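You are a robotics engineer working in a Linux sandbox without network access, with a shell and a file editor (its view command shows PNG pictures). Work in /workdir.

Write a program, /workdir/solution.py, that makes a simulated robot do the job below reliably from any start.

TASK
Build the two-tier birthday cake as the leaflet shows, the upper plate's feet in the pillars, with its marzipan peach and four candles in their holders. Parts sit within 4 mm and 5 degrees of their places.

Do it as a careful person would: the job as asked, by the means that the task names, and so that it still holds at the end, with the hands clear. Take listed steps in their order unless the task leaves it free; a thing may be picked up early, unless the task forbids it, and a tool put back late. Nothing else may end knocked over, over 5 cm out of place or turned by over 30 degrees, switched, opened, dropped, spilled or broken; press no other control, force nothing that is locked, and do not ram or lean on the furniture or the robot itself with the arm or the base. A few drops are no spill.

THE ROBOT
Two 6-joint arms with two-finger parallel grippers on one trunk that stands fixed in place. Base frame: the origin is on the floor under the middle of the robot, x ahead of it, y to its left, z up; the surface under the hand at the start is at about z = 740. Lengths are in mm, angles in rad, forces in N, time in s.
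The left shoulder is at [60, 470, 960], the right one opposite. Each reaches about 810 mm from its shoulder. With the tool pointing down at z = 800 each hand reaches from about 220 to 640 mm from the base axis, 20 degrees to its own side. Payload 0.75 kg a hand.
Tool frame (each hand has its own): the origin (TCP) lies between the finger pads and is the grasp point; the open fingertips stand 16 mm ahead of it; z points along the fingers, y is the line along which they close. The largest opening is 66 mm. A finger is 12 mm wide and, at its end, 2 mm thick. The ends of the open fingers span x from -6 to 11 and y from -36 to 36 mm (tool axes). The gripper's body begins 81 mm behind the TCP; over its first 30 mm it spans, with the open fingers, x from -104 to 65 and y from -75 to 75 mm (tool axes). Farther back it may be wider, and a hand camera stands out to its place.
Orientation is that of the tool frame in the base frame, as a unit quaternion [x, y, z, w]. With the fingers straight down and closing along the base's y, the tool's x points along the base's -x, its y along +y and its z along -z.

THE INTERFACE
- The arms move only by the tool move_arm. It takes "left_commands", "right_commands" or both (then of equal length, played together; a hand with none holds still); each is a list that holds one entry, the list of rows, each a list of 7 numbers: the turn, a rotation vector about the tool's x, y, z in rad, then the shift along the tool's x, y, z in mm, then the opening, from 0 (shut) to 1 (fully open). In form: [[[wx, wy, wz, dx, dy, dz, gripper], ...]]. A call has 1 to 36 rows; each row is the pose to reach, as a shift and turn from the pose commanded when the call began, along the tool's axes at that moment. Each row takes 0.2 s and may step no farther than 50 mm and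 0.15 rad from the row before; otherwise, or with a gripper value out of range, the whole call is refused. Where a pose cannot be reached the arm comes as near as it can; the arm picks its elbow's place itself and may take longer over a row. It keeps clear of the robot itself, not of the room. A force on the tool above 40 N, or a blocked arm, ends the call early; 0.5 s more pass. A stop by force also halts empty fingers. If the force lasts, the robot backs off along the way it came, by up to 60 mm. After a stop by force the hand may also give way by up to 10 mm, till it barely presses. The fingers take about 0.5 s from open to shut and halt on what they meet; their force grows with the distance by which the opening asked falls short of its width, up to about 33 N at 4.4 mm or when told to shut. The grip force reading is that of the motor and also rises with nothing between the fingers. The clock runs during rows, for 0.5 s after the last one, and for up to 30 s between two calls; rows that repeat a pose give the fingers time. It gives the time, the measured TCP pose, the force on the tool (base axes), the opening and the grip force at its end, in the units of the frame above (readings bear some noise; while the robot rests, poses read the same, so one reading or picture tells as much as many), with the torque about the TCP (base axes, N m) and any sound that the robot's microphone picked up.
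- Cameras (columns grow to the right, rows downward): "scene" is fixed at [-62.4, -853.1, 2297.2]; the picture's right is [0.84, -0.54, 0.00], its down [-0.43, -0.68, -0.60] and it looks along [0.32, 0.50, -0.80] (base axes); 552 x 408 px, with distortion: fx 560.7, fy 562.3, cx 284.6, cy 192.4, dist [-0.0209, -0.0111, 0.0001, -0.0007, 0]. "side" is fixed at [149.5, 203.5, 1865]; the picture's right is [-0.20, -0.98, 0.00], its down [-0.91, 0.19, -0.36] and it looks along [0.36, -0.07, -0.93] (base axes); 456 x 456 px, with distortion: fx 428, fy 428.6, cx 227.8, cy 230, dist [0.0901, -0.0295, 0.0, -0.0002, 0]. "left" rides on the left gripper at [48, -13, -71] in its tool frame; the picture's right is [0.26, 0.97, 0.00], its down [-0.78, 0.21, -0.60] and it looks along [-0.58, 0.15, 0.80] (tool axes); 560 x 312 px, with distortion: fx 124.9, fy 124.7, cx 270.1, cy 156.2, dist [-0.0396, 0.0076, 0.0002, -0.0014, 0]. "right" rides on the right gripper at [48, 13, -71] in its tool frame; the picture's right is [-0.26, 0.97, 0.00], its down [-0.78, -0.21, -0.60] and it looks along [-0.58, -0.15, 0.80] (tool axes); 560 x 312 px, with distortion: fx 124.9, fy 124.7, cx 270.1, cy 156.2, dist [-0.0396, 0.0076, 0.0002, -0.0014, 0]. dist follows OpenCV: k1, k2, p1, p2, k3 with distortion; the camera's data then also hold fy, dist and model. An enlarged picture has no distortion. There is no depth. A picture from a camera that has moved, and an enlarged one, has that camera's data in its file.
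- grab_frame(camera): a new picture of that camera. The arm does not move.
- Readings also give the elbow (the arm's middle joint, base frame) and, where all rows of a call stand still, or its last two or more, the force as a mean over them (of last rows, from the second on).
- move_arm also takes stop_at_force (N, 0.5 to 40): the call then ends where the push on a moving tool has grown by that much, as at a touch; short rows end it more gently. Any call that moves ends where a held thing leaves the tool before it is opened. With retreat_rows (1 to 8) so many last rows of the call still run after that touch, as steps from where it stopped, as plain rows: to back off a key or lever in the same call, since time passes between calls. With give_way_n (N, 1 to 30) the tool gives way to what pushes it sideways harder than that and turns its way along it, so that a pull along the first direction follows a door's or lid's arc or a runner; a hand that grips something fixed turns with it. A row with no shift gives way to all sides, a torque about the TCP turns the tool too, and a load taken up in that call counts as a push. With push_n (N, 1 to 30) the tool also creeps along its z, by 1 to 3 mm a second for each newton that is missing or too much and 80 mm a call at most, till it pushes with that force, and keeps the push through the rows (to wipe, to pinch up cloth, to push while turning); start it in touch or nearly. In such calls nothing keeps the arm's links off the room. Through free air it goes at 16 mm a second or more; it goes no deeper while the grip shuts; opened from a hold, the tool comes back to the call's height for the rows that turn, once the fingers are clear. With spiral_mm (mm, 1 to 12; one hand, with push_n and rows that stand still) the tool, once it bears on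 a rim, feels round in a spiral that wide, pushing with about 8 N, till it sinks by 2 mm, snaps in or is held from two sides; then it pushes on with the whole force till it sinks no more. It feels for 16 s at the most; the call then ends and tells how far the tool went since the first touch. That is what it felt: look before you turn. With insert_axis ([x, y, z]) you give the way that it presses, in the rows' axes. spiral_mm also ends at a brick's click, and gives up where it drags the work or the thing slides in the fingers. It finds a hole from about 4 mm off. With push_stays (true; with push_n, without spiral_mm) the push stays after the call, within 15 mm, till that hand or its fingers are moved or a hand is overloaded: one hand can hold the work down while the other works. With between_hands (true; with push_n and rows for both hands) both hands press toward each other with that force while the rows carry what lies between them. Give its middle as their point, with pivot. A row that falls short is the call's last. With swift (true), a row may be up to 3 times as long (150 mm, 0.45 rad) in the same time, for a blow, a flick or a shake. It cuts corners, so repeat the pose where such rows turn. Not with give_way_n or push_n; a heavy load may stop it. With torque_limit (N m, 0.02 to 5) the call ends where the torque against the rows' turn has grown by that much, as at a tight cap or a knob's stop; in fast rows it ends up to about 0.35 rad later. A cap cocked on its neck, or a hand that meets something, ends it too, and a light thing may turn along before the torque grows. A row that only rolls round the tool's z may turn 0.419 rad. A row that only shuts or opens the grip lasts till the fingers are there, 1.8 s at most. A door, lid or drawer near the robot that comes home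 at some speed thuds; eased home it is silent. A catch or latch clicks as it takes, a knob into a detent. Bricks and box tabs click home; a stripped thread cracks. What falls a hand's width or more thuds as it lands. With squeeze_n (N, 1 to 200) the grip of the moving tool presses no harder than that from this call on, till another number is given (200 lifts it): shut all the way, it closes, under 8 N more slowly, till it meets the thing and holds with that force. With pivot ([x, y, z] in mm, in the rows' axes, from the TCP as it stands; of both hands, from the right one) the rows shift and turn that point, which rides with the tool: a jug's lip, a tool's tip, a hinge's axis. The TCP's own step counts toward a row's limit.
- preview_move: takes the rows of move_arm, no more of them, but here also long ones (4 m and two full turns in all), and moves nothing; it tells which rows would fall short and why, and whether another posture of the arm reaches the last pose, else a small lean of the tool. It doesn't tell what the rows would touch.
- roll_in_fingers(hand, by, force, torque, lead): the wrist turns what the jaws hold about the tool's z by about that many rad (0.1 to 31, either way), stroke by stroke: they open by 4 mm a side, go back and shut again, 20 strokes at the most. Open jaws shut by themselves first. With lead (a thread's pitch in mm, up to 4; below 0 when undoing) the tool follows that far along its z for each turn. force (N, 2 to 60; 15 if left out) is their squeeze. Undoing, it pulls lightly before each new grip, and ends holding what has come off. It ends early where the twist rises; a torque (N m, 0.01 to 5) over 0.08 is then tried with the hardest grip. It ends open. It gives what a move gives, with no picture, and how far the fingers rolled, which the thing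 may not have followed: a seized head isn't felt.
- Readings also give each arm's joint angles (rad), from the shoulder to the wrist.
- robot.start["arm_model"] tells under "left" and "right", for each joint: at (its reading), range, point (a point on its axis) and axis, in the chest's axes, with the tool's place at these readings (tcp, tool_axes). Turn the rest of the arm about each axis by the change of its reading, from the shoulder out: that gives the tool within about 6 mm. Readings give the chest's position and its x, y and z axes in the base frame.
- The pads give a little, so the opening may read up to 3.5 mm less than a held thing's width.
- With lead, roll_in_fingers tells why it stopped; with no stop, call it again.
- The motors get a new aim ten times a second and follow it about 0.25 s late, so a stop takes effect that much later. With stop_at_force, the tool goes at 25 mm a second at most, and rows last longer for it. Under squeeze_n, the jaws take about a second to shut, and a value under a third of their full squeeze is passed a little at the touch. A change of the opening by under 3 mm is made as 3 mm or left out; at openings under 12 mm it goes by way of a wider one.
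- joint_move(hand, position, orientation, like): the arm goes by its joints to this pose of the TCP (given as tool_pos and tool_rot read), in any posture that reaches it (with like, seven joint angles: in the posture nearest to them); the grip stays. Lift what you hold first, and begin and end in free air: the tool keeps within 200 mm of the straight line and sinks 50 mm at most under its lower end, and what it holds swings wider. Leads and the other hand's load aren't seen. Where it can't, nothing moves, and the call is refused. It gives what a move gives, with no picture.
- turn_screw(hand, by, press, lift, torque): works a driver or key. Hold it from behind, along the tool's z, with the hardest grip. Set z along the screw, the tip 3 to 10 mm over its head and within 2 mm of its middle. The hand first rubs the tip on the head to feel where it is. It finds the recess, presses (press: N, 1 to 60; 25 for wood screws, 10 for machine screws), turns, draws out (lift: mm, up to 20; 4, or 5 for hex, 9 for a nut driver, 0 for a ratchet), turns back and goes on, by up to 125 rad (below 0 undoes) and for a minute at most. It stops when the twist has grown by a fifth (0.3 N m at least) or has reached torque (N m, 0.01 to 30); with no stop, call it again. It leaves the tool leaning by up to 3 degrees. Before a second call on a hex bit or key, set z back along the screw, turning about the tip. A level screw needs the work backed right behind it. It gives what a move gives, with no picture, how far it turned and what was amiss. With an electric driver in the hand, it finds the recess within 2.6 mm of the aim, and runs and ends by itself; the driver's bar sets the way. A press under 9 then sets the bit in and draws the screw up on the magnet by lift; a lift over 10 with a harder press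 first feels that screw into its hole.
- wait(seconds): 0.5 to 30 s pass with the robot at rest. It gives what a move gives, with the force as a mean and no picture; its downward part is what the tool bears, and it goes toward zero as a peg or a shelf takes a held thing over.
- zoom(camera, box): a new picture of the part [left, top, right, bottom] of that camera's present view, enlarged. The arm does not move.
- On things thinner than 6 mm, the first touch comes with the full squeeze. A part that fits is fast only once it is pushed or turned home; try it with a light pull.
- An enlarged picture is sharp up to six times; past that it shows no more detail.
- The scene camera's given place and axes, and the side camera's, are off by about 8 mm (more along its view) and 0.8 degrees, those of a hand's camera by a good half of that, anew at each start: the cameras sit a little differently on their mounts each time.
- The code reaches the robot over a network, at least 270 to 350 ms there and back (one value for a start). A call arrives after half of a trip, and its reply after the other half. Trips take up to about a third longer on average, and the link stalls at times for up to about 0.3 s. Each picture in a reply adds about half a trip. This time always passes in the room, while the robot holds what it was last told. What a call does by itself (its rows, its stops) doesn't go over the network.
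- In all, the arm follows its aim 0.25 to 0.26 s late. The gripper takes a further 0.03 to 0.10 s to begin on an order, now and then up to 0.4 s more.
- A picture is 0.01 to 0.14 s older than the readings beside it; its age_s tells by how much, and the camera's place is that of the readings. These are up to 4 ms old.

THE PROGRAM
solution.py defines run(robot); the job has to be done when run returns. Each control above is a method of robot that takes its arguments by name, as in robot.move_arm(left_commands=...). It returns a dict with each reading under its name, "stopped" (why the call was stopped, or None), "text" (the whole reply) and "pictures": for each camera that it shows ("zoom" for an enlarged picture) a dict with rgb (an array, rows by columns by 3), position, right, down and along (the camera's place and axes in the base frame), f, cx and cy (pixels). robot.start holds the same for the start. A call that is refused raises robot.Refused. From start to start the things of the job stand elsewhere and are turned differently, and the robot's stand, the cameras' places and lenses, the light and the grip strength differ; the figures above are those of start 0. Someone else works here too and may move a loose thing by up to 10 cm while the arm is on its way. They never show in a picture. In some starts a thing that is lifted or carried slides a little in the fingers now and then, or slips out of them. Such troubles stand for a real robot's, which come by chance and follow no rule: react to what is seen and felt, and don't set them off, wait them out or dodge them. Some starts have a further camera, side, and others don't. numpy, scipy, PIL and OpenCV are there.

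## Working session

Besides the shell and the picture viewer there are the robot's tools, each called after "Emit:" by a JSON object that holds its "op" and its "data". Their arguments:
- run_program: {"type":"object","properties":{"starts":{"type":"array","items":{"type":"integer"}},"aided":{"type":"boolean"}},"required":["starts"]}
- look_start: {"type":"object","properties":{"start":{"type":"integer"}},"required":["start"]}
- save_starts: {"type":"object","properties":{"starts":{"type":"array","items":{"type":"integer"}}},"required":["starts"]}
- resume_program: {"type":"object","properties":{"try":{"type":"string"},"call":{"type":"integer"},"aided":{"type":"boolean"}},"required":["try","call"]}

Start 0 reads:
time: 0.0
left_tool_pos: [314.8, 162.9, 1092.7]
left_tool_rot: [0.0, 1.0, 0.005, -0.004]
left_contact_force: [-0.4, 0.2, -0.4]
left_ft_torque: [-0.07, -0.06, 0.0]
left_finger_gap: 65.9
left_grip_force: 0.0
left_joint angles: [0.878, 0.155, 0.0, 1.265, 0.0, 1.735, 0.876]
left_elbow: [126.9, 388.9, 1247.0]
right_tool_pos: [340.5, -95.3, 981.8]
right_tool_rot: [-0.001, 1.0, -0.005, -0.003]
right_contact_force: [0.4, 0.8, 0.5]
right_ft_torque: [0.06, -0.01, 0.01]
right_finger_gap: 65.9
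right_grip_force: 0.1
right_joint angles: [0.929, 0.401, 0.0, 1.272, -0.002, 1.48, 0.927]
right_elbow: [162.9, -332.0, 1213.1]
chest position: [0.2, -0.2, 960.1]
chest axes: [[1.0, 0.0, 0.0], [0.0, 1.0, 0.0], [0.0, 0.0, 1.0]]
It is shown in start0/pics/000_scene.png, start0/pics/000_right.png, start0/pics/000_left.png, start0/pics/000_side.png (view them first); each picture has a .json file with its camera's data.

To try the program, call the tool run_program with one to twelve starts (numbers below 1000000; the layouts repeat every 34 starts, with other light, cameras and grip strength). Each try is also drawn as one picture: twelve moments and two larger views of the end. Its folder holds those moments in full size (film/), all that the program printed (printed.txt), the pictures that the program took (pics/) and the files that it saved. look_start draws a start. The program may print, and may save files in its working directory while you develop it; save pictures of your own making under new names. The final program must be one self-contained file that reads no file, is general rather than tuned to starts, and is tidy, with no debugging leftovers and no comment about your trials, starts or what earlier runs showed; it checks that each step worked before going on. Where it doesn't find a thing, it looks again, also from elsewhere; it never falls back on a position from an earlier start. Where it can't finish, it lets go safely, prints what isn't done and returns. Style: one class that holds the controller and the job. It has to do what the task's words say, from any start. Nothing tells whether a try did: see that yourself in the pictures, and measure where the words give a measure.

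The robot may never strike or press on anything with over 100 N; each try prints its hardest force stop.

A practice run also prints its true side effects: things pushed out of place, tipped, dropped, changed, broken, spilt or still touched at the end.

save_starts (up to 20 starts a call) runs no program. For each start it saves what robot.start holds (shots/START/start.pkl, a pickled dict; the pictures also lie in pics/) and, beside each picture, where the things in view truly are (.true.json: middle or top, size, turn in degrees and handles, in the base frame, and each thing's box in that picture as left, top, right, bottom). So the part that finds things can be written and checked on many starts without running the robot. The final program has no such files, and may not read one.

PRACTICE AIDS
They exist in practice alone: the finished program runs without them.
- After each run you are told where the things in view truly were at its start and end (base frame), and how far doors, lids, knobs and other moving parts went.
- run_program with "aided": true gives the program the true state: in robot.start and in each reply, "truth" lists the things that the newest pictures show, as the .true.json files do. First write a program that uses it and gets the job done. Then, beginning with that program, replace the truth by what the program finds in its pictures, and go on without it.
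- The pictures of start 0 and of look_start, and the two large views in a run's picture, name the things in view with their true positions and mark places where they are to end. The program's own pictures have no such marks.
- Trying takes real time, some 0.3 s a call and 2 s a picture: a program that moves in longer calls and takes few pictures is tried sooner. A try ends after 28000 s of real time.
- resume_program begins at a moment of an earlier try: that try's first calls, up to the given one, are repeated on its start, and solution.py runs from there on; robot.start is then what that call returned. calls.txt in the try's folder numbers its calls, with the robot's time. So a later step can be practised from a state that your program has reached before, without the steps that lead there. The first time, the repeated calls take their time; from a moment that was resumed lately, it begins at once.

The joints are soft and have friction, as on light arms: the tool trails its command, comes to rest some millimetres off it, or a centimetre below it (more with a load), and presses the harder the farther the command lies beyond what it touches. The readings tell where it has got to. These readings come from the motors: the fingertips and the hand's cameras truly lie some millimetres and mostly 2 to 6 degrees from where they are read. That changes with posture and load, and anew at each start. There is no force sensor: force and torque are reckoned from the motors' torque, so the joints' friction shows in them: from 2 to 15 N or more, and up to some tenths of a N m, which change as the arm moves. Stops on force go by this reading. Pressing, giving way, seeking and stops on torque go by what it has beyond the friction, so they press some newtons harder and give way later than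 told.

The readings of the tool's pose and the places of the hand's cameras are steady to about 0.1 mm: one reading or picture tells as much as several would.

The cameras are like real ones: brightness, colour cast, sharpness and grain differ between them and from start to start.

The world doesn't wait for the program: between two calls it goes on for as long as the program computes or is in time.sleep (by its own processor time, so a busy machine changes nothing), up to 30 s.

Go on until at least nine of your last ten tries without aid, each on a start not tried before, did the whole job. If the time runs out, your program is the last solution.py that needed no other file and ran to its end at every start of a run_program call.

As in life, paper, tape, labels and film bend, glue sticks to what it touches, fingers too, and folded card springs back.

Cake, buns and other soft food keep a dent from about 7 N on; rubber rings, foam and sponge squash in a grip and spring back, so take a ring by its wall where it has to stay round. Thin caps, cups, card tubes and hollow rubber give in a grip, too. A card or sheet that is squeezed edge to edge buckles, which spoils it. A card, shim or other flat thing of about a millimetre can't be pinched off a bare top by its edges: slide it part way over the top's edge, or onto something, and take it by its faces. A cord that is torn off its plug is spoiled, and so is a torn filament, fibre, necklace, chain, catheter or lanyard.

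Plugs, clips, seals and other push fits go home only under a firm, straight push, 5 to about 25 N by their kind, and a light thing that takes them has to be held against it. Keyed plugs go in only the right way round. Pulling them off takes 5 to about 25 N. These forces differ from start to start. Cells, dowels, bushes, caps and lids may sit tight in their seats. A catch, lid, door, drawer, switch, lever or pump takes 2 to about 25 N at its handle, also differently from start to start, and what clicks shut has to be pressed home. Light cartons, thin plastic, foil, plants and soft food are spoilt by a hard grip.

```bash
cd /workdir; ls -laR . | head -60; nproc; free -g; python3 -c "import sys, numpy, scipy, cv2, PIL; print(sys.version, numpy.__version__, scipy.__version__, cv2.__version__, PIL.__version__)"; for f in start0/pics/*.json; do echo $f; cat $f; echo; done
```

```text
.:
total 16
drwxr-xr-x  4 agent agent 4096 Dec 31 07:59 .
drwxr-xr-x 22 root  root  4096 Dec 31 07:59 ..
drwxr-xr-x  2 agent agent 4096 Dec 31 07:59 pics
drwxr-xr-x  3 agent agent 4096 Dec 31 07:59 start0

./pics:
total 8
drwxr-xr-x 2 agent agent 4096 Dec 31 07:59 .
drwxr-xr-x 4 agent agent 4096 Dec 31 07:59 ..

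./start0:
total 12
drwxr-xr-x 3 agent agent 4096 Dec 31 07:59 .
drwxr-xr-x 4 agent agent 4096 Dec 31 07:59 ..
drwxr-xr-x 2 agent agent 4096 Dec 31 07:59 pics

./start0/pics:
total 1152
drwxr-xr-x 2 agent agent   4096 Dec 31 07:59 .
drwxr-xr-x 3 agent agent   4096 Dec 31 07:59 ..
-rw-r--r-- 1 agent agent    273 Jan  1  1970 000_left.json
-rw-r--r-- 1 agent agent 237113 Jan  1  1970 000_left.png
-rw-r--r-- 1 agent agent    277 Jan  1  1970 000_right.json
-rw-r--r-- 1 agent agent 263782 Jan  1  1970 000_right.png
-rw-r--r-- 1 agent agent    277 Jan  1  1970 000_scene.json
-rw-r--r-- 1 agent agent 331618 Jan  1  1970 000_scene.png
-rw-r--r-- 1 agent agent    271 Jan  1  1970 000_side.json
-rw-r--r-- 1 agent agent 316034 Jan  1  1970 000_side.png
2
               total        used        free      shared  buff/cache   available
Mem:               3           0           3           0           0           3
Swap:              0           0           0
3.13.15 (main, Aug  5 2026, 12:25:43) [GCC 15.3.0] 2.3.5 1.16.1 4.12.0 12.3.0
start0/pics/000_left.json
{"position": [266.8, 150.1, 1163.8], "right": [-0.2553, 0.9668, 0.0118], "down": [0.78, 0.1987, 0.5933], "along": [0.5713, 0.1607, -0.8049], "f": 124.9, "cx": 270.1, "cy": 156.2, "fy": 124.7, "dist": [-0.0396, 0.0076, 0.0002, -0.0014, 0], "model": "radial", "age_s": 0.023}
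start0/pics/000_right.json
{"position": [292.9, -81.3, 1053.0], "right": [0.2548, 0.9669, -0.0118], "down": [0.7795, -0.1982, 0.5942], "along": [0.5722, -0.1607, -0.8042], "f": 124.9, "cx": 270.1, "cy": 156.2, "fy": 124.7, "dist": [-0.0396, 0.0076, 0.0002, -0.0014, 0], "model": "radial", "age_s": 0.041}
start0/pics/000_scene.json
{"position": [-62.4, -853.1, 2297.2], "right": [0.8438, -0.5367, 0.0], "down": [-0.4311, -0.6777, -0.5957], "along": [0.3197, 0.5027, -0.8032], "f": 560.7, "cx": 284.6, "cy": 192.4, "fy": 562.3, "dist": [-0.0209, -0.0111, 0.0001, -0.0007, 0], "model": "radial", "age_s": 0.035}
start0/pics/000_side.json
{"position": [149.5, 203.5, 1865.0], "right": [-0.1992, -0.98, 0.0], "down": [-0.9131, 0.1856, -0.3631], "along": [0.3558, -0.0723, -0.9318], "f": 428.0, "cx": 227.8, "cy": 230.0, "fy": 428.6, "dist": [0.0901, -0.0295, 0.0, -0.0002, 0], "model": "radial", "age_s": 0.025}
```

View /workdir/start0/pics/000_scene.png

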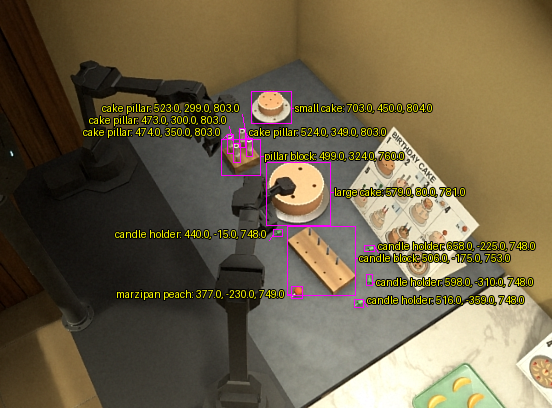

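View /workdir/start0/pics/000_side.png

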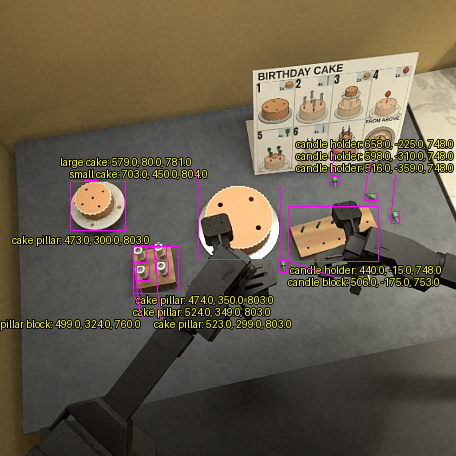

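View /workdir/start0/pics/000_left.png

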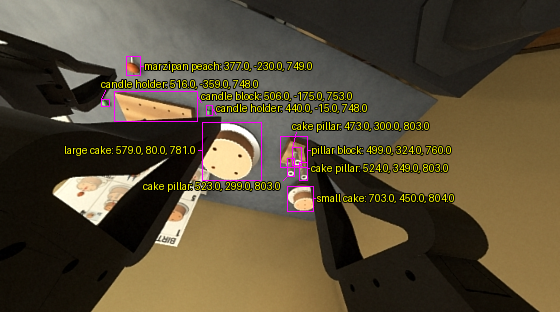

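View /workdir/start0/pics/000_right.png

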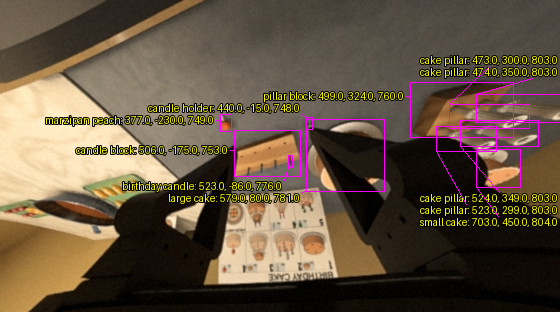

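Emit:
{"op": "save_starts", "data": {"starts": [0,1,2,3,4,5,6,7,8,9,10,11,12,13,14,15,16,17,18,19]}}

```text
shots/0: start.pkl, pics/000_scene.true.json, pics/000_right.true.json, pics/000_left.true.json, pics/000_side.true.json
shots/1: start.pkl, pics/000_scene.true.json, pics/000_right.true.json, pics/000_left.true.json, pics/000_side.true.json
shots/2: start.pkl, pics/000_scene.true.json, pics/000_right.true.json, pics/000_left.true.json, pics/000_side.true.json
shots/3: start.pkl, pics/000_scene.true.json, pics/000_right.true.json, pics/000_left.true.json, pics/000_side.true.json
shots/4: start.pkl, pics/000_scene.true.json, pics/000_right.true.json, pics/000_left.true.json, pics/000_side.true.json
shots/5: start.pkl, pics/000_scene.true.json, pics/000_right.true.json, pics/000_left.true.json, pics/000_side.true.json
shots/6: start.pkl, pics/000_scene.true.json, pics/000_right.true.json, pics/000_left.true.json, pics/000_side.true.json
shots/7: start.pkl, pics/000_scene.true.json, pics/000_right.true.json, pics/000_left.true.json, pics/000_side.true.json
shots/8: start.pkl, pics/000_scene.true.json, pics/000_right.true.json, pics/000_left.true.json, pics/000_side.true.json
shots/9: start.pkl, pics/000_scene.true.json, pics/000_right.true.json, pics/000_left.true.json, pics/000_side.true.json
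shots/10: start.pkl, pics/000_scene.true.json, pics/000_right.true.json, pics/000_left.true.json, pics/000_side.true.json
shots/11: start.pkl, pics/000_scene.true.json, pics/000_right.true.json, pics/000_left.true.json, pics/000_side.true.json
shots/12: start.pkl, pics/000_scene.true.json, pics/000_right.true.json, pics/000_left.true.json, pics/000_side.true.json
shots/13: start.pkl, pics/000_scene.true.json, pics/000_right.true.json, pics/000_left.true.json, pics/000_side.true.json
shots/14: start.pkl, pics/000_scene.true.json, pics/000_right.true.json, pics/000_left.true.json, pics/000_side.true.json
shots/15: start.pkl, pics/000_scene.true.json, pics/000_right.true.json, pics/000_left.true.json, pics/000_side.true.json
shots/16: start.pkl, pics/000_scene.true.json, pics/000_right.true.json, pics/000_left.true.json, pics/000_side.true.json
shots/17: start.pkl, pics/000_scene.true.json, pics/000_right.true.json, pics/000_left.true.json, pics/000_side.true.json
shots/18: start.pkl, pics/000_scene.true.json, pics/000_right.true.json, pics/000_left.true.json, pics/000_side.true.json
shots/19: start.pkl, pics/000_scene.true.json, pics/000_right.true.json, pics/000_left.true.json, pics/000_side.true.json
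```

Emit:
{"op": "save_starts", "data": {"starts": [20,21,22,23,24,25,26,27,28,29,30,31,32,33]}}

```text
shots/20: start.pkl, pics/000_scene.true.json, pics/000_right.true.json, pics/000_left.true.json, pics/000_side.true.json
shots/21: start.pkl, pics/000_scene.true.json, pics/000_right.true.json, pics/000_left.true.json, pics/000_side.true.json
shots/22: start.pkl, pics/000_scene.true.json, pics/000_right.true.json, pics/000_left.true.json, pics/000_side.true.json
shots/23: start.pkl, pics/000_scene.true.json, pics/000_right.true.json, pics/000_left.true.json, pics/000_side.true.json
shots/24: start.pkl, pics/000_scene.true.json, pics/000_right.true.json, pics/000_left.true.json, pics/000_side.true.json
shots/25: start.pkl, pics/000_scene.true.json, pics/000_right.true.json, pics/000_left.true.json, pics/000_side.true.json
shots/26: start.pkl, pics/000_scene.true.json, pics/000_right.true.json, pics/000_left.true.json, pics/000_side.true.json
shots/27: start.pkl, pics/000_scene.true.json, pics/000_right.true.json, pics/000_left.true.json, pics/000_side.true.json
shots/28: start.pkl, pics/000_scene.true.json, pics/000_right.true.json, pics/000_left.true.json, pics/000_side.true.json
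shots/29: start.pkl, pics/000_scene.true.json, pics/000_right.true.json, pics/000_left.true.json, pics/000_side.true.json
shots/30: start.pkl, pics/000_scene.true.json, pics/000_right.true.json, pics/000_left.true.json, pics/000_side.true.json
shots/31: start.pkl, pics/000_scene.true.json, pics/000_right.true.json, pics/000_left.true.json, pics/000_side.true.json
shots/32: start.pkl, pics/000_scene.true.json, pics/000_right.true.json, pics/000_left.true.json, pics/000_side.true.json
shots/33: start.pkl, pics/000_scene.true.json, pics/000_right.true.json, pics/000_left.true.json, pics/000_side.true.json
```

```bash
cd /workdir; ls shots/0 shots/0/pics; cat shots/0/pics/000_scene.true.json; echo; cat shots/0/pics/000_right.true.json; python3 -c "
import pickle
d=pickle.load(open('shots/0/start.pkl','rb'))
for k,v in d.items():
    if k=='pictures':
        for c,p in v.items(): print(c,{a:(b if a!='rgb' else b.shape) for a,b in p.items()})
    else: print(k,':',v)
"
```

```text
shots/0:
pics
start.pkl

shots/0/pics:
000_left.json
000_left.png
000_left.true.json
000_right.json
000_right.png
000_right.true.json
000_scene.json
000_scene.png
000_scene.true.json
000_side.json
000_side.png
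000_side.true.json
{"time_s": 0.0, "things": [{"name": "cake pillar", "centre": [474.0, 350.0, 803.0], "size": [21.0, 21.0, 114.0], "yaw": -91.0, "tilt": 0, "foot_top_z": [746.0, 860.0], "box": [227, 134, 233, 153]}, {"name": "cake pillar", "centre": [473.0, 300.0, 803.0], "size": [21.0, 21.0, 114.0], "yaw": -91.0, "tilt": 0, "foot_top_z": [746.0, 860.0], "box": [233, 143, 240, 162]}, {"name": "cake pillar", "centre": [524.0, 349.0, 803.0], "size": [21.0, 21.0, 114.0], "yaw": -91.0, "tilt": 0, "foot_top_z": [746.0, 860.0], "box": [239, 128, 245, 147]}, {"name": "cake pillar", "centre": [523.0, 299.0, 803.0], "size": [21.0, 21.0, 114.0], "yaw": -91.0, "tilt": 0, "foot_top_z": [746.0, 860.0], "box": [246, 138, 252, 156]}, {"name": "small cake", "centre": [703.0, 450.0, 804.0], "size": [146.0, 146.0, 57.0], "yaw": -64.0, "tilt": 0, "foot_top_z": [776.0, 833.0], "box": [251, 91, 291, 123]}, {"name": "candle holder", "centre": [516.0, -359.0, 748.0], "size": [15.0, 15.0, 31.0], "yaw": 93.0, "tilt": 90, "foot_top_z": [740.0, 755.0], "box": [354, 299, 363, 307]}, {"name": "birthday candle", "centre": [523.0, -86.0, 776.0], "size": [6.0, 6.0, 60.0], "yaw": -85.0, "tilt": 0, "foot_top_z": [746.0, 806.0]}, {"name": "candle holder", "centre": [598.0, -310.0, 748.0], "size": [15.0, 15.0, 31.0], "yaw": -40.0, "tilt": 90, "foot_top_z": [740.0, 755.0], "box": [366, 274, 372, 285]}, {"name": "candle holder", "centre": [440.0, -15.0, 748.0], "size": [15.0, 15.0, 31.0], "yaw": 86.0, "tilt": 90, "foot_top_z": [740.0, 755.0], "box": [273, 229, 282, 236]}, {"name": "candle holder", "centre": [658.0, -225.0, 748.0], "size": [15.0, 15.0, 31.0], "yaw": 80.0, "tilt": 90, "foot_top_z": [740.0, 755.0], "box": [364, 245, 374, 251]}, {"name": "marzipan peach", "centre": [377.0, -230.0, 749.0], "size":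 [26.0, 26.0, 42.0], "yaw": 159.0, "tilt": 71, "foot_top_z": [728.0, 770.0], "box": [291, 286, 302, 298]}, {"name": "candle block", "centre": [506.0, -175.0, 753.0], "size": [230.0, 90.0, 26.0], "yaw": -85.0, "tilt": 0, "foot_top_z": [740.0, 766.0], "box": [287, 226, 355, 295]}, {"name": "large cake", "centre": [579.0, 80.0, 781.0], "size": [230.0, 230.0, 82.0], "yaw": -90.0, "tilt": 0, "foot_top_z": [740.0, 822.0], "box": [266, 162, 330, 225]}, {"name": "pillar block", "centre": [499.0, 324.0, 760.0], "size": [100.0, 100.0, 40.0], "yaw": -91.0, "tilt": 0, "foot_top_z": [740.0, 780.0], "box": [221, 139, 260, 175]}]}
{"time_s": 0.0, "things": [{"name": "cake pillar", "centre": [474.0, 350.0, 803.0], "size": [21.0, 21.0, 114.0], "yaw": -91.0, "tilt": 0, "foot_top_z": [746.0, 860.0], "box": [476, 94, 589, 122]}, {"name": "cake pillar", "centre": [473.0, 300.0, 803.0], "size": [21.0, 21.0, 114.0], "yaw": -91.0, "tilt": 0, "foot_top_z": [746.0, 860.0], "box": [449, 104, 529, 128]}, {"name": "cake pillar", "centre": [524.0, 349.0, 803.0], "size": [21.0, 21.0, 114.0], "yaw": -91.0, "tilt": 0, "foot_top_z": [746.0, 860.0], "box": [460, 120, 538, 146]}, {"name": "cake pillar", "centre": [523.0, 299.0, 803.0], "size": [21.0, 21.0, 114.0], "yaw": -91.0, "tilt": 0, "foot_top_z": [746.0, 860.0], "box": [436, 126, 496, 151]}, {"name": "small cake", "centre": [703.0, 450.0, 804.0], "size": [146.0, 146.0, 57.0], "yaw": -64.0, "tilt": 0, "foot_top_z": [776.0, 833.0], "box": [476, 149, 520, 187]}, {"name": "candle holder", "centre": [516.0, -359.0, 748.0], "size": [15.0, 15.0, 31.0], "yaw": 93.0, "tilt": 90, "foot_top_z": [740.0, 755.0]}, {"name": "birthday candle", "centre": [523.0, -86.0, 776.0], "size": [6.0, 6.0, 60.0], "yaw": -85.0, "tilt": 0, "foot_top_z": [746.0, 806.0], "box": [288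, 155, 292, 167]}, {"name": "candle holder", "centre": [598.0, -310.0, 748.0], "size": [15.0, 15.0, 31.0], "yaw": -40.0, "tilt": 90, "foot_top_z": [740.0, 755.0]}, {"name": "candle holder", "centre": [440.0, -15.0, 748.0], "size": [15.0, 15.0, 31.0], "yaw": 86.0, "tilt": 90, "foot_top_z": [740.0, 755.0], "box": [306, 117, 312, 129]}, {"name": "candle holder", "centre": [658.0, -225.0, 748.0], "size": [15.0, 15.0, 31.0], "yaw": 80.0, "tilt": 90, "foot_top_z": [740.0, 755.0]}, {"name": "marzipan peach", "centre": [377.0, -230.0, 749.0], "size": [26.0, 26.0, 42.0], "yaw": 159.0, "tilt": 71, "foot_top_z": [728.0, 770.0], "box": [220, 114, 231, 131]}, {"name": "candle block", "centre": [506.0, -175.0, 753.0], "size": [230.0, 90.0, 26.0], "yaw": -85.0, "tilt": 0, "foot_top_z": [740.0, 766.0], "box": [234, 130, 300, 176]}, {"name": "large cake", "centre": [579.0, 80.0, 781.0], "size": [230.0, 230.0, 82.0], "yaw": -90.0, "tilt": 0, "foot_top_z": [740.0, 822.0], "box": [306, 119, 384, 191]}, {"name": "pillar block", "centre": [499.0, 324.0, 760.0], "size": [100.0, 100.0, 40.0], "yaw": -91.0, "tilt": 0, "foot_top_z": [740.0, 780.0], "box": [410, 82, 513, 137]}]}stopped : None
text : time: 0.0
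left_tool_pos: [314.8, 162.9, 1092.7]
left_tool_rot: [0.0, 1.0, 0.005, -0.004]
left_contact_force: [-0.4, 0.2, -0.4]
left_ft_torque: [-0.07, -0.06, 0.0]
left_finger_gap: 65.9
left_grip_force: 0.0
left_joint angles: [0.878, 0.155, 0.0, 1.265, 0.0, 1.735, 0.876]
left_elbow: [126.9, 388.9, 1247.0]
right_tool_pos: [340.5, -95.3, 981.8]
right_tool_rot: [-0.001, 1.0, -0.005, -0.003]
right_contact_force: [0.4, 0.8, 0.5]
right_ft_torque: [0.06, -0.01, 0.01]
right_finger_gap: 65.9
right_grip_force: 0.1
right_joint angles: [0.929, 0.401, 0.0, 1.272, -0.002, 1.48, 0.927]
right_elbow: [162.9, -332.0, 1213.1]
chest position: [0.2, -0.2, 960.1]
chest axes: [[1.0, 0.0, 0.0], [0.0, 1.0, 0.0], [0.0, 0.0, 1.0]]
time : 0.0
left_tool_pos : [314.8, 162.9, 1092.7]
left_tool_rot : [0.0, 1.0, 0.005, -0.004]
left_contact_force : [-0.4, 0.2, -0.4]
left_ft_torque : [-0.07, -0.06, 0.0]
left_finger_gap : 65.9
left_grip_force : 0.0
left_joint angles : [0.878, 0.155, 0.0, 1.265, 0.0, 1.735, 0.876]
left_elbow : [126.9, 388.9, 1247.0]
right_tool_pos : [340.5, -95.3, 981.8]
right_tool_rot : [-0.001, 1.0, -0.005, -0.003]
right_contact_force : [0.4, 0.8, 0.5]
right_ft_torque : [0.06, -0.01, 0.01]
right_finger_gap : 65.9
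right_grip_force : 0.1
right_joint angles : [0.929, 0.401, 0.0, 1.272, -0.002, 1.48, 0.927]
right_elbow : [162.9, -332.0, 1213.1]
chest position : [0.2, -0.2, 960.1]
chest axes : [[1.0, 0.0, 0.0], [0.0, 1.0, 0.0], [0.0, 0.0, 1.0]]
scene {'position': array([ -62.4, -853.1, 2297.2]), 'right': array([ 0.8438, -0.5367,  0.    ]), 'down': array([-0.4311, -0.6777, -0.5957]), 'along': array([ 0.3197,  0.5027, -0.8032]), 'f': 560.7, 'cx': 284.6, 'cy': 192.4, 'fy': 562.3, 'dist': array([-0.0209, -0.0111,  0.0001, -0.0007,  0.    ]), 'model': 'radial', 'age_s': 0.035, 'rgb': (408, 552, 3)}
right {'position': array([ 292.9,  -81.3, 1053. ]), 'right': array([ 0.2548,  0.9669, -0.0118]), 'down': array([ 0.7795, -0.1982,  0.5942]), 'along': array([ 0.5722, -0.1607, -0.8042]), 'f': 124.9, 'cx': 270.1, 'cy': 156.2, 'fy': 124.7, 'dist': array([-0.0396,  0.0076,  0.0002, -0.0014,  0.    ]), 'model': 'radial', 'age_s': 0.041, 'rgb': (312, 560, 3)}
left {'position': array([ 266.8,  150.1, 1163.8]), 'right': array([-0.2553,  0.9668,  0.0118]), 'down': array([0.78  , 0.1987, 0.5933]), 'along': array([ 0.5713,  0.1607, -0.8049]), 'f': 124.9, 'cx': 270.1, 'cy': 156.2, 'fy': 124.7, 'dist': array([-0.0396,  0.0076,  0.0002, -0.0014,  0.    ]), 'model': 'radial', 'age_s': 0.023, 'rgb': (312, 560, 3)}
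side {'position': array([ 149.5,  203.5, 1865. ]), 'right': array([-0.1992, -0.98  ,  0.    ]), 'down': array([-0.9131,  0.1856, -0.3631]), 'along': array([ 0.3558, -0.0723, -0.9318]), 'f': 428.0, 'cx': 227.8, 'cy': 230.0, 'fy': 428.6, 'dist': array([ 0.0901, -0.0295,  0.    , -0.0002,  0.    ]), 'model': 'radial', 'age_s': 0.025, 'rgb': (456, 456, 3)}
arm_model : {'left': {'at': [0.87825, 0.15481, 0.0, 1.26501, 0.0, 1.73486, 0.87685], 'range': [[-3.05433, 3.05433], [-1.81514, 1.22173], [0.0, 0.0], [0.03491, 3.10669], [-3.05433, 3.05433], [-1.8326, 2.19911], [-3.05433, 3.05433]], 'point': [[60.0, 470.0, -48.0], [60.0, 470.0, 0.0], [60.0, 470.0, 0.0], [127.1, 389.1, 287.2], [253.4, 236.9, 317.3], [316.5, 160.9, 332.4], [315.6, 161.9, 227.6]], 'axis': [[0.0, 0.0, -1.0], [0.7696, 0.6385, 0.0], [0.0, 0.0, 0.0], [0.7696, 0.6385, 0.0], [-0.6312, 0.7609, -0.1505], [0.7696, 0.6385, 0.0], [0.0083, -0.01, 0.9999]], 'slides': [False, False, False, False, False, False, False], 'tcp': [314.9, 162.8, 132.6], 'tool_axes': [[-1.0, 0.0006, 0.0075], [0.0006, 1.0, 0.01], [-0.0075, 0.01, -0.9999]]}, 'right': {'at': [0.92904, 0.40195, 0.0, 1.27304, -0.00105, 1.47986, 0.92712], 'range': [[-3.05433, 3.05433], [-1.81514, 1.22173], [0.0, 0.0], [0.03491, 3.10669], [-3.05433, 3.05433], [-1.8326, 2.19911], [-3.05433, 3.05433]], 'point': [[60.0, -470.0, -48.1], [60.0, -470.0, 0.0], [60.0, -470.0, 0.0], [163.1, -332.1, 252.8], [282.2, -172.7, 232.0], [341.7, -93.1, 221.5], [341.0, -94.3, 116.8]], 'axis': [[0.0, 0.0, 1.0], [-0.801, 0.5986, 0.0], [0.0, 0.0, 0.0], [-0.801, 0.5986, 0.0], [0.5954, 0.7967, -0.1041], [-0.8011, 0.5985, -0.0011], [-0.0071, -0.0113, -0.9999]], 'slides': [False, False, False, False, False, False, False], 'tcp': [340.4, -95.3, 21.8], 'tool_axes': [[-1.0, -0.0012, 0.0063], [-0.0012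, 0.9999, -0.0113], [-0.0063, -0.0113, -0.9999]]}}
```

```bash
cd /workdir; cat > summ.py <<'E'
import json,glob,pickle,numpy as np
for s in range(34):
    th={}
    for f in glob.glob(f'shots/{s}/pics/*.true.json'):
        for t in json.load(open(f))['things']:
            th[(t['name'],tuple(t['centre']))]=t
    d=pickle.load(open(f'shots/{s}/start.pkl','rb'))
    print('==',s,'side' in d, d['scene']['position'],d['scene']['f'],d['scene']['rgb'].shape, d['side']['position'] if 'side' in d else None, d['left']['f'],d['left']['rgb'].shape,d['left_tool_pos'],d['right_tool_pos'],d['chest position'],d['arm_model']['left']['point'][1])
    names=sorted(set(k[0] for k in th))
    for n in names:
        L=[t for k,t in th.items() if k[0]==n]
        print('   ',n,L[0]['size'],' | '.join('%d,%d,%d y%d t%d'%(*t['centre'],t['yaw'],t['tilt']) for t in L))
E
python3 summ.py
```

```text
Traceback (most recent call last):
  File "/workdir/summ.py", line 8, in <module>
    print('==',s,'side' in d, d['scene']['position'],d['scene']['f'],d['scene']['rgb'].shape, d['side']['position'] if 'side' in d else None, d['left']['f'],d['left']['rgb'].shape,d['left_tool_pos'],d['right_tool_pos'],d['chest position'],d['arm_model']['left']['point'][1])
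                              ~^^^^^^^^^
KeyError: 'scene'
```

```bash
cd /workdir; sed -i "s/    print('==',s,'side' in d, d\['scene'\]/    P=d['pictures']; d.update(P); print('==',s,'side' in d, d['scene']/" summ.py; python3 summ.py > summ.txt; grep == summ.txt; head -90 summ.txt | grep -v ==
```

```text
== 0 True [ -62.4 -853.1 2297.2] 560.7 (408, 552, 3) [ 149.5  203.5 1865. ] 124.9 (312, 560, 3) [314.8, 162.9, 1092.7] [340.5, -95.3, 981.8] [0.2, -0.2, 960.1] [60.0, 470.0, 0.0]
== 1 True [ 665.4 -537.7 1599. ] 397.7 (408, 552, 3) [ 220.4  311.5 1811.5] 124.9 (312, 560, 3) [339.9, 98.4, 981.7] [373.4, -188.2, 1026.2] [0.1, -0.1, 959.9] [60.0, 470.0, 0.0]
== 2 True [   95.6 -1519.   1758.4] 560.7 (408, 552, 3) [ 7.0080e+02 -2.0000e-01  1.8898e+03] 124.9 (312, 560, 3) [336.6, 108.9, 982.1] [372.6, -189.8, 983.0] [0.0, -0.1, 960.1] [60.0, 470.0, 0.0]
== 3 True [ -430.3 -1107.7  1857.6] 560.7 (408, 552, 3) [ 195.4  142.8 1824.5] 124.9 (312, 560, 3) [320.8, 150.8, 1049.2] [358.3, -216.1, 1044.7] [-0.2, -0.0, 959.9] [60.0, 470.0, 0.0]
== 4 True [-158.6 -863.7 1670.6] 560.7 (408, 552, 3) [ 707.2   29.4 1832.5] 124.9 (312, 560, 3) [323.5, 145.1, 1038.8] [388.4, -155.4, 982.6] [0.0, 0.0, 960.0] [60.0, 470.0, 0.0]
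== 5 True [   5.5 -673.  1931.8] 560.7 (408, 552, 3) [ 461.4   86.  1927.6] 124.9 (312, 560, 3) [296.4, 193.9, 1099.3] [342.4, -89.9, 1038.3] [0.2, -0.2, 960.1] [60.0, 470.0, 0.0]
== 6 True [ 715.2 -786.  1470.4] 428.9 (408, 552, 3) [  83.5 -697.3 1470.5] 124.9 (312, 560, 3) [340.3, 97.0, 982.0] [330.3, -128.4, 1047.2] [-0.1, 0.0, 959.9] [60.0, 470.0, 0.0]
== 7 True [ 109.  -729.8 1408.9] 502.4 (408, 552, 3) [ 267.  -130.1 1871.3] 124.9 (312, 560, 3) [314.2, 163.7, 1046.2] [310.7, -171.2, 1101.3] [0.0, 0.1, 960.2] [60.0, 470.0, 0.0]
== 8 True [ -118.1 -1187.5  1874.7] 560.7 (408, 552, 3) [ 194.5  204.7 1906.9] 124.9 (312, 560, 3) [308.1, 174.3, 1092.4] [284.4, -55.5, 1047.0] [-0.0, 0.1, 959.9] [60.0, 470.0, 0.0]
== 9 True [ -462.8 -1065.5  1854.6] 560.7 (408, 552, 3) [ 745.3  -62.4 1836.3] 124.9 (312, 560, 3) [262.2, 124.9, 1080.1] [337.8, -105.7, 982.6] [-0.1, 0.1, 960.0] [60.0, 470.0, 0.0]
== 10 True [ -41.2 -804.6 1654.4] 479.9 (408, 552, 3) [   8.5  305.2 2293.5] 124.9 (312, 560, 3) [317.5, 157.9, 1030.8] [341.5, -700.0, 1035.0] [-0.0, -0.3, 959.9] [60.0, 470.0, 0.0]
== 11 True [ -15.4 -528.9 1817.1] 451.4 (408, 552, 3) [ 459.4   30.  2012. ] 124.9 (312, 560, 3) [317.3, 157.0, 1056.0] [333.0, -708.1, 991.3] [0.0, 0.0, 960.0] [60.0, 470.0, 0.0]
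== 12 True [  13.3  672.6 1676.4] 489.9 (408, 552, 3) [ 557.3   34.9 1889.5] 124.9 (312, 560, 3) [387.5, 326.3, 1005.9] [346.1, -72.2, 1027.7] [-0.1, -0.0, 960.1] [60.0, 470.0, 0.0]
== 13 True [ 360.  -748.5 1457.3] 412.1 (408, 552, 3) [ 387.4  220.6 1861.6] 124.9 (312, 560, 3) [333.1, 121.1, 982.2] [351.4, -227.3, 1044.6] [0.2, 0.1, 960.1] [60.0, 470.0, 0.0]
== 14 True [ -147.4 -1320.4  1758.2] 560.7 (408, 552, 3) [  80.1  370.6 2151.4] 124.9 (312, 560, 3) [342.9, 88.2, 982.1] [311.2, -169.6, 1106.8] [0.1, 0.0, 960.0] [60.0, 470.0, 0.0]
== 15 True [-352.  -761.9 1565.1] 560.7 (408, 552, 3) [ 217.7  115.8 1870.4] 124.9 (312, 560, 3) [322.7, 146.4, 1013.4] [343.4, -86.7, 1012.2] [0.1, 0.1, 960.0] [60.0, 470.0, 0.0]
== 16 True [ 175.  -472.6 1734. ] 485.4 (408, 552, 3) [ 113.5  259.  1881.5] 124.9 (312, 560, 3) [322.6, 147.4, 1039.6] [343.1, -86.1, 981.2] [0.2, -0.3, 960.0] [60.0, 470.0, 0.0]
== 17 True [ 315.4 -868.  1444.7] 450.3 (408, 552, 3) [ 762.  -251.8 1857.4] 124.9 (312, 560, 3) [272.2, 102.5, 1075.4] [322.8, -145.3, 1054.7] [0.0, 0.0, 960.1] [60.0, 470.0, 0.0]
== 18 True [   2.5 -936.5 2233.8] 560.7 (408, 552, 3) [ 250.2  114.3 1858.5] 124.9 (312, 560, 3) [335.4, 114.3, 1042.0] [404.3, -218.4, 1017.3] [0.1, 0.1, 959.9] [60.0, 470.0, 0.0]
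== 19 True [ 212.7 -446.3 1741.6] 476.9 (408, 552, 3) [ 165.8  352.6 2214.8] 124.9 (312, 560, 3) [321.2, 150.0, 1052.7] [345.6, -76.5, 1004.9] [0.0, -0.2, 960.1] [60.0, 470.0, 0.0]
== 20 True [ 786.  -672.5 1432.4] 405.1 (408, 552, 3) [-585.1 -959.3 1814.3] 124.9 (312, 560, 3) [323.4, 144.9, 1012.8] [323.3, -145.1, 1019.6] [0.1, 0.1, 959.8] [60.0, 470.0, 0.0]
== 21 True [ 248.4 -415.6 1666.2] 509.8 (408, 552, 3) [ 253.3  196.5 1840.7] 124.9 (312, 560, 3) [315.4, 160.9, 1050.3] [332.0, -122.3, 1042.8] [0.1, 0.0, 960.0] [60.0, 470.0, 0.0]
== 22 True [ 297.9 -575.  1637.4] 495.4 (408, 552, 3) [ 500.6  336.4 2247.3] 124.9 (312, 560, 3) [310.1, 170.9, 1052.8] [340.5, -96.2, 1018.9] [-0.1, -0.0, 959.8] [60.0, 470.0, 0.0]
== 23 True [ 105.5 -706.9 1811.5] 560.7 (408, 552, 3) [ 111.5  107.1 1974.7] 124.9 (312, 560, 3) [264.6, 119.1, 1089.6] [325.7, -717.6, 1021.1] [-0.0, 0.1, 960.1] [60.0, 470.0, 0.0]
== 24 True [  49.7 -707.3 1513.4] 472.2 (408, 552, 3) [ 175.7  146.5 1889. ] 124.9 (312, 560, 3) [333.5, 118.8, 1012.9] [262.0, -123.5, 1090.1] [0.0, 0.0, 960.1] [60.0, 470.0, 0.0]
== 25 True [ 299.  -526.4 1724.2] 428.0 (408, 552, 3) [ 238.8   90.5 1883.3] 124.9 (312, 560, 3) [334.5, 117.2, 1034.0] [332.4, -122.6, 1052.1] [0.1, -0.2, 959.9] [60.0, 470.0, 0.0]
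== 26 True [  22.6 -715.8 1752.6] 560.7 (408, 552, 3) [ 172.9   27.2 1985.4] 124.9 (312, 560, 3) [342.9, 88.6, 1033.4] [310.6, -732.4, 1011.2] [-0.1, 0.0, 960.0] [60.0, 470.0, 0.0]
== 27 True [ 436.4 -674.6 1615.4] 405.5 (408, 552, 3) [1.5000e+00 3.5030e+02 2.1611e+03] 124.9 (312, 560, 3) [335.5, 112.3, 982.0] [349.0, -230.5, 1010.1] [0.1, -0.1, 960.0] [60.0, 470.0, 0.0]
== 28 True [ 111.3 -700.8 1793.1] 560.7 (408, 552, 3) [  17.7  210.  2274.1] 124.9 (312, 560, 3) [388.7, 153.6, 982.0] [305.3, -739.9, 1064.0] [-0.2, -0.1, 960.0] [60.0, 470.0, 0.0]
== 29 True [-400.5 -933.8 2136.4] 560.7 (408, 552, 3) [ 554.7  122.9 1930.2] 124.9 (312, 560, 3) [316.8, 158.7, 1082.2] [329.6, -129.9, 1020.0] [0.0, -0.1, 959.8] [60.0, 470.0, 0.0]
== 30 True [ 229.  -810.1 1451.2] 459.2 (408, 552, 3) [ 393.4   64.6 1905.8] 124.9 (312, 560, 3) [336.8, 110.7, 1035.3] [319.3, -154.0, 1066.7] [0.2, -0.0, 960.3] [60.0, 470.0, 0.0]
== 31 True [  72.2 -848.8 1585.5] 405.3 (408, 552, 3) [ 175.5  -37.9 2006.5] 124.9 (312, 560, 3) [396.9, 300.8, 1043.5] [358.5, -673.9, 970.0] [-0.0, -0.1, 960.1] [60.0, 470.0, 0.0]
== 32 True [ 208.6 -661.8 1439. ] 450.0 (408, 552, 3) [ 259.4  390.4 1842.8] 124.9 (312, 560, 3) [345.1, 236.7, 1077.1] [283.5, -62.2, 1051.1] [-0.0, -0.0, 960.0] [60.0, 470.0, 0.0]
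== 33 True [-372.4 -815.5 1654. ] 560.7 (408, 552, 3) [ 123.9   99.4 1897.9] 124.9 (312, 560, 3) [338.5, 104.0, 982.2] [355.3, -222.1, 1037.6] [0.0, 0.1, 959.9] [60.0, 470.0, 0.0]
    birthday candle [6.0, 6.0, 60.0] 523,-86,776 y-85 t0
    cake pillar [21.0, 21.0, 114.0] 474,350,803 y-91 t0 | 473,300,803 y-91 t0 | 524,349,803 y-91 t0 | 523,299,803 y-91 t0
    candle block [230.0, 90.0, 26.0] 506,-175,753 y-85 t0
    candle holder [15.0, 15.0, 31.0] 516,-359,748 y93 t90 | 598,-310,748 y-40 t90 | 440,-15,748 y86 t90 | 658,-225,748 y80 t90
    large cake [230.0, 230.0, 82.0] 579,80,781 y-90 t0
    marzipan peach [26.0, 26.0, 42.0] 377,-230,749 y159 t71
    pillar block [100.0, 100.0, 40.0] 499,324,760 y-91 t0
    small cake [146.0, 146.0, 57.0] 703,450,804 y-64 t0
    birthday candle [6.0, 6.0, 60.0] 509,-163,776 y-90 t0 | 509,-208,776 y-90 t0 | 509,-253,776 y-90 t0 | 509,-298,776 y-90 t0
    cake pillar [21.0, 21.0, 114.0] 415,265,803 y-91 t0 | 415,215,803 y-91 t0 | 465,264,803 y-91 t0 | 465,214,803 y-91 t0
    candle holder [15.0, 15.0, 31.0] 556,-305,748 y139 t90 | 396,-166,748 y23 t90 | 536,-131,748 y68 t90 | 550,-177,748 y1 t90
    large cake [230.0, 230.0, 82.0] 529,30,781 y-90 t0
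    marzipan peach [26.0, 26.0, 42.0] 418,-196,755 y-115 t111
    pillar block [100.0, 100.0, 40.0] 440,239,760 y-91 t0
    small cake [146.0, 146.0, 57.0] 473,388,804 y-83 t0
    birthday candle [6.0, 6.0, 60.0] 383,-165,776 y-77 t0 | 394,-209,776 y-77 t0 | 404,-253,776 y-77 t0 | 414,-297,776 y-77 t0
    cake pillar [21.0, 21.0, 114.0] 388,261,803 y-101 t0 | 378,212,803 y-101 t0 | 437,252,803 y-101 t0 | 427,203,803 y-101 t0
    candle block [230.0, 90.0, 26.0] 379,-256,753 y-77 t0
    candle holder [15.0, 15.0, 31.0] 346,-391,748 y-38 t90 | 584,-203,748 y17 t90 | 559,-368,748 y78 t90 | 515,-431,748 y157 t90
    marzipan peach [26.0, 26.0, 42.0] 482,-502,749 y24 t71
    pillar block [100.0, 100.0, 40.0] 407,232,760 y-101 t0
    small cake [146.0, 146.0, 57.0] 485,409,804 y-117 t0
    birthday candle [6.0, 6.0, 60.0] 509,-207,776 y-90 t0 | 509,-252,776 y-90 t0 | 509,-297,776 y-90 t0
    cake pillar [21.0, 21.0, 114.0] 460,267,803 y-96 t0 | 455,218,803 y-96 t0 | 510,262,803 y-96 t0 | 504,212,803 y-96 t0
    candle block [230.0, 90.0, 26.0] 484,-250,753 y-90 t0
    candle holder [15.0, 15.0, 31.0] 546,-238,747 y81 t90 | 605,-262,748 y-36 t90 | 393,-233,748 y175 t90 | 418,-156,747 y-169 t90
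    large cake [230.0, 230.0, 82.0] 529,30,781 y-90 t0
    marzipan peach [26.0, 26.0, 42.0] 417,-236,749 y-163 t71
    pillar block [100.0, 100.0, 40.0] 482,240,760 y-96 t0
    small cake [146.0, 146.0, 57.0] 665,276,804 y-70 t0
    birthday candle [6.0, 6.0, 60.0] 456,-90,776 y-75 t0 | 468,-134,776 y-75 t0 | 480,-177,776 y-75 t0 | 491,-221,776 y-75 t0
    cake pillar [21.0, 21.0, 114.0] 430,341,803 y-124 t0 | 402,299,803 y-124 t0 | 471,313,803 y-124 t0 | 443,271,803 y-124 t0
    candle block [230.0, 90.0, 26.0] 455,-181,753 y-75 t0
    candle holder [15.0, 15.0, 31.0] 533,-289,748 y-74 t90 | 424,-282,748 y-177 t90 | 569,-339,748 y-137 t90 | 398,-329,748 y-15 t90
    large cake [230.0, 230.0, 82.0] 529,80,781 y-90 t0
    marzipan peach [26.0, 26.0, 42.0] 536,-387,749 y-35 t71
    small cake [146.0, 146.0, 57.0] 662,294,804 y-87 t0
    birthday candle [6.0, 6.0, 60.0] 526,-7,776 y-69 t0 | 542,-49,776 y-69 t0 | 557,-91,776 y-69 t0 | 573,-133,776 y-69 t0
    cake pillar [21.0, 21.0, 114.0] 505,402,803 y-105 t0 | 492,353,803 y-105 t0 | 554,389,803 y-105 t0 | 541,341,803 y-105 t0
    candle block [230.0, 90.0, 26.0] 533,-97,753 y-69 t0
    candle holder [15.0, 15.0, 31.0] 421,-250,748 y-75 t90 | 372,204,748 y39 t90 | 367,-118,748 y66 t90 | 442,15,755 y-134 t180
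    large cake [230.0, 230.0, 82.0] 529,180,781 y-90 t0
    marzipan peach [26.0, 26.0, 42.0] 367,152,749 y12 t71
    small cake [146.0, 146.0, 57.0] 491,524,804 y-92 t0
    birthday candle [6.0, 6.0, 60.0] 590,-139,776 y-94 t0 | 587,-184,776 y-94 t0 | 584,-229,776 y-94 t0 | 582,-274,776 y-94 t0
    cake pillar [21.0, 21.0, 114.0] 462,284,803 y-111 t0 | 444,237,803 y-111 t0 | 509,266,803 y-111 t0 | 491,220,803 y-111 t0
    candle holder [15.0, 15.0, 31.0] 490,-173,747 y15 t90 | 542,-416,748 y127 t90 | 638,-321,748 y166 t90 | 435,-336,748 y173 t90
    large cake [230.0, 230.0, 82.0] 579,30,781 y-90 t0
    marzipan peach [26.0, 26.0, 42.0] 497,-58,754 y-67 t94
    pillar block [100.0, 100.0, 40.0] 476,252,760 y-111 t0
    small cake [146.0, 146.0, 57.0] 705,378,804 y-67 t0
    birthday candle [6.0, 6.0, 60.0] 625,-156,776 y-106 t0 | 612,-199,776 y-106 t0 | 599,-242,776 y-106 t0 | 587,-286,776 y-106 t0
    cake pillar [21.0, 21.0, 114.0] 520,250,803 y-88 t0 | 521,200,803 y-88 t0 | 570,252,803 y-88 t0 | 571,202,803 y-88 t0
    candle holder [15.0, 15.0, 31.0] 434,-16,748 y12 t90 | 404,-103,748 y-66 t90 | 559,-119,763 y-50 t5 | 575,-428,748 y132 t90
    large cake [230.0, 230.0, 82.0] 579,30,781 y-90 t0
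    marzipan peach [26.0, 26.0, 42.0] 468,-389,749 y12 t71
    pillar block [100.0, 100.0, 40.0] 546,226,760 y-88 t0
    small cake [146.0, 146.0, 57.0] 629,400,804 y-128 t0
    birthday candle [6.0, 6.0, 60.0] 509,-63,776 y-90 t0 | 509,-108,776 y-90 t0 | 509,-153,776 y-90 t0 | 509,-198,776 y-90 t0
    cake pillar [21.0, 21.0, 114.0] 529,338,803 y-89 t0 | 530,288,803 y-89 t0 | 579,339,803 y-89 t0 | 580,289,803 y-89 t0
    candle block [230.0, 90.0, 26.0] 484,-150,753 y-90 t0
    candle holder [15.0, 15.0, 31.0] 410,-55,748 y70 t90 | 350,81,748 y48 t90 | 374,-29,748 y-55 t90 | 384,-136,748 y5 t90
    large cake [230.0, 230.0, 82.0] 529,130,781 y-90 t0
    marzipan peach [26.0, 26.0, 42.0] 591,-168,749 y159 t71
    small cake [146.0, 146.0, 57.0] 467,525,804 y-63 t0
    birthday candle [6.0, 6.0, 60.0] 530,-140,776 y-99 t0 | 523,-184,776 y-99 t0 | 517,-229,776 y-99 t0 | 510,-273,776 y-99 t0
    cake pillar [21.0, 21.0, 114.0] 444,308,803 y-69 t0 | 462,262,803 y-69 t0 | 490,326,803 y-69 t0 | 508,279,803 y-69 t0
    candle block [230.0, 90.0, 26.0] 492,-222,753 y-99 t0
    candle holder [15.0, 15.0, 31.0] 528,-306,763 y36 t5 | 588,-136,748 y-54 t90 | 389,2,748 y-117 t90 | 537,-57,748 y-5 t90
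    large cake [230.0, 230.0, 82.0] 529,80,781 y-90 t0
    marzipan peach [26.0, 26.0, 42.0] 376,-315,749 y-89 t71
    small cake [146.0, 146.0, 57.0] 591,474,804 y-79 t0
    birthday candle [6.0, 6.0, 60.0] 475,-122,776 y-85 t0 | 479,-167,776 y-85 t0 | 482,-212,776 y-85 t0 | 486,-257,776 y-85 t0
    cake pillar [21.0, 21.0, 114.0] 363,294,803 y-92 t0 | 362,244,803 y-92 t0 | 413,292,803 y-92 t0 | 412,242,803 y-92 t0
    candle holder [15.0, 15.0, 31.0] 576,-192,748 y-8 t90 | 369,-63,748 y54 t90 | 624,-59,748 y-95 t90 | 365,60,748 y160 t90
    marzipan peach [26.0, 26.0, 42.0] 655,-159,761 y167 t158
    peach wedge [62.0, 26.0, 21.0] 473,-705,751 y0 t25
    pillar block [100.0, 100.0, 40.0] 388,268,760 y-92 t0
    small cake [146.0, 146.0, 57.0] 515,447,804 y-58 t0
```

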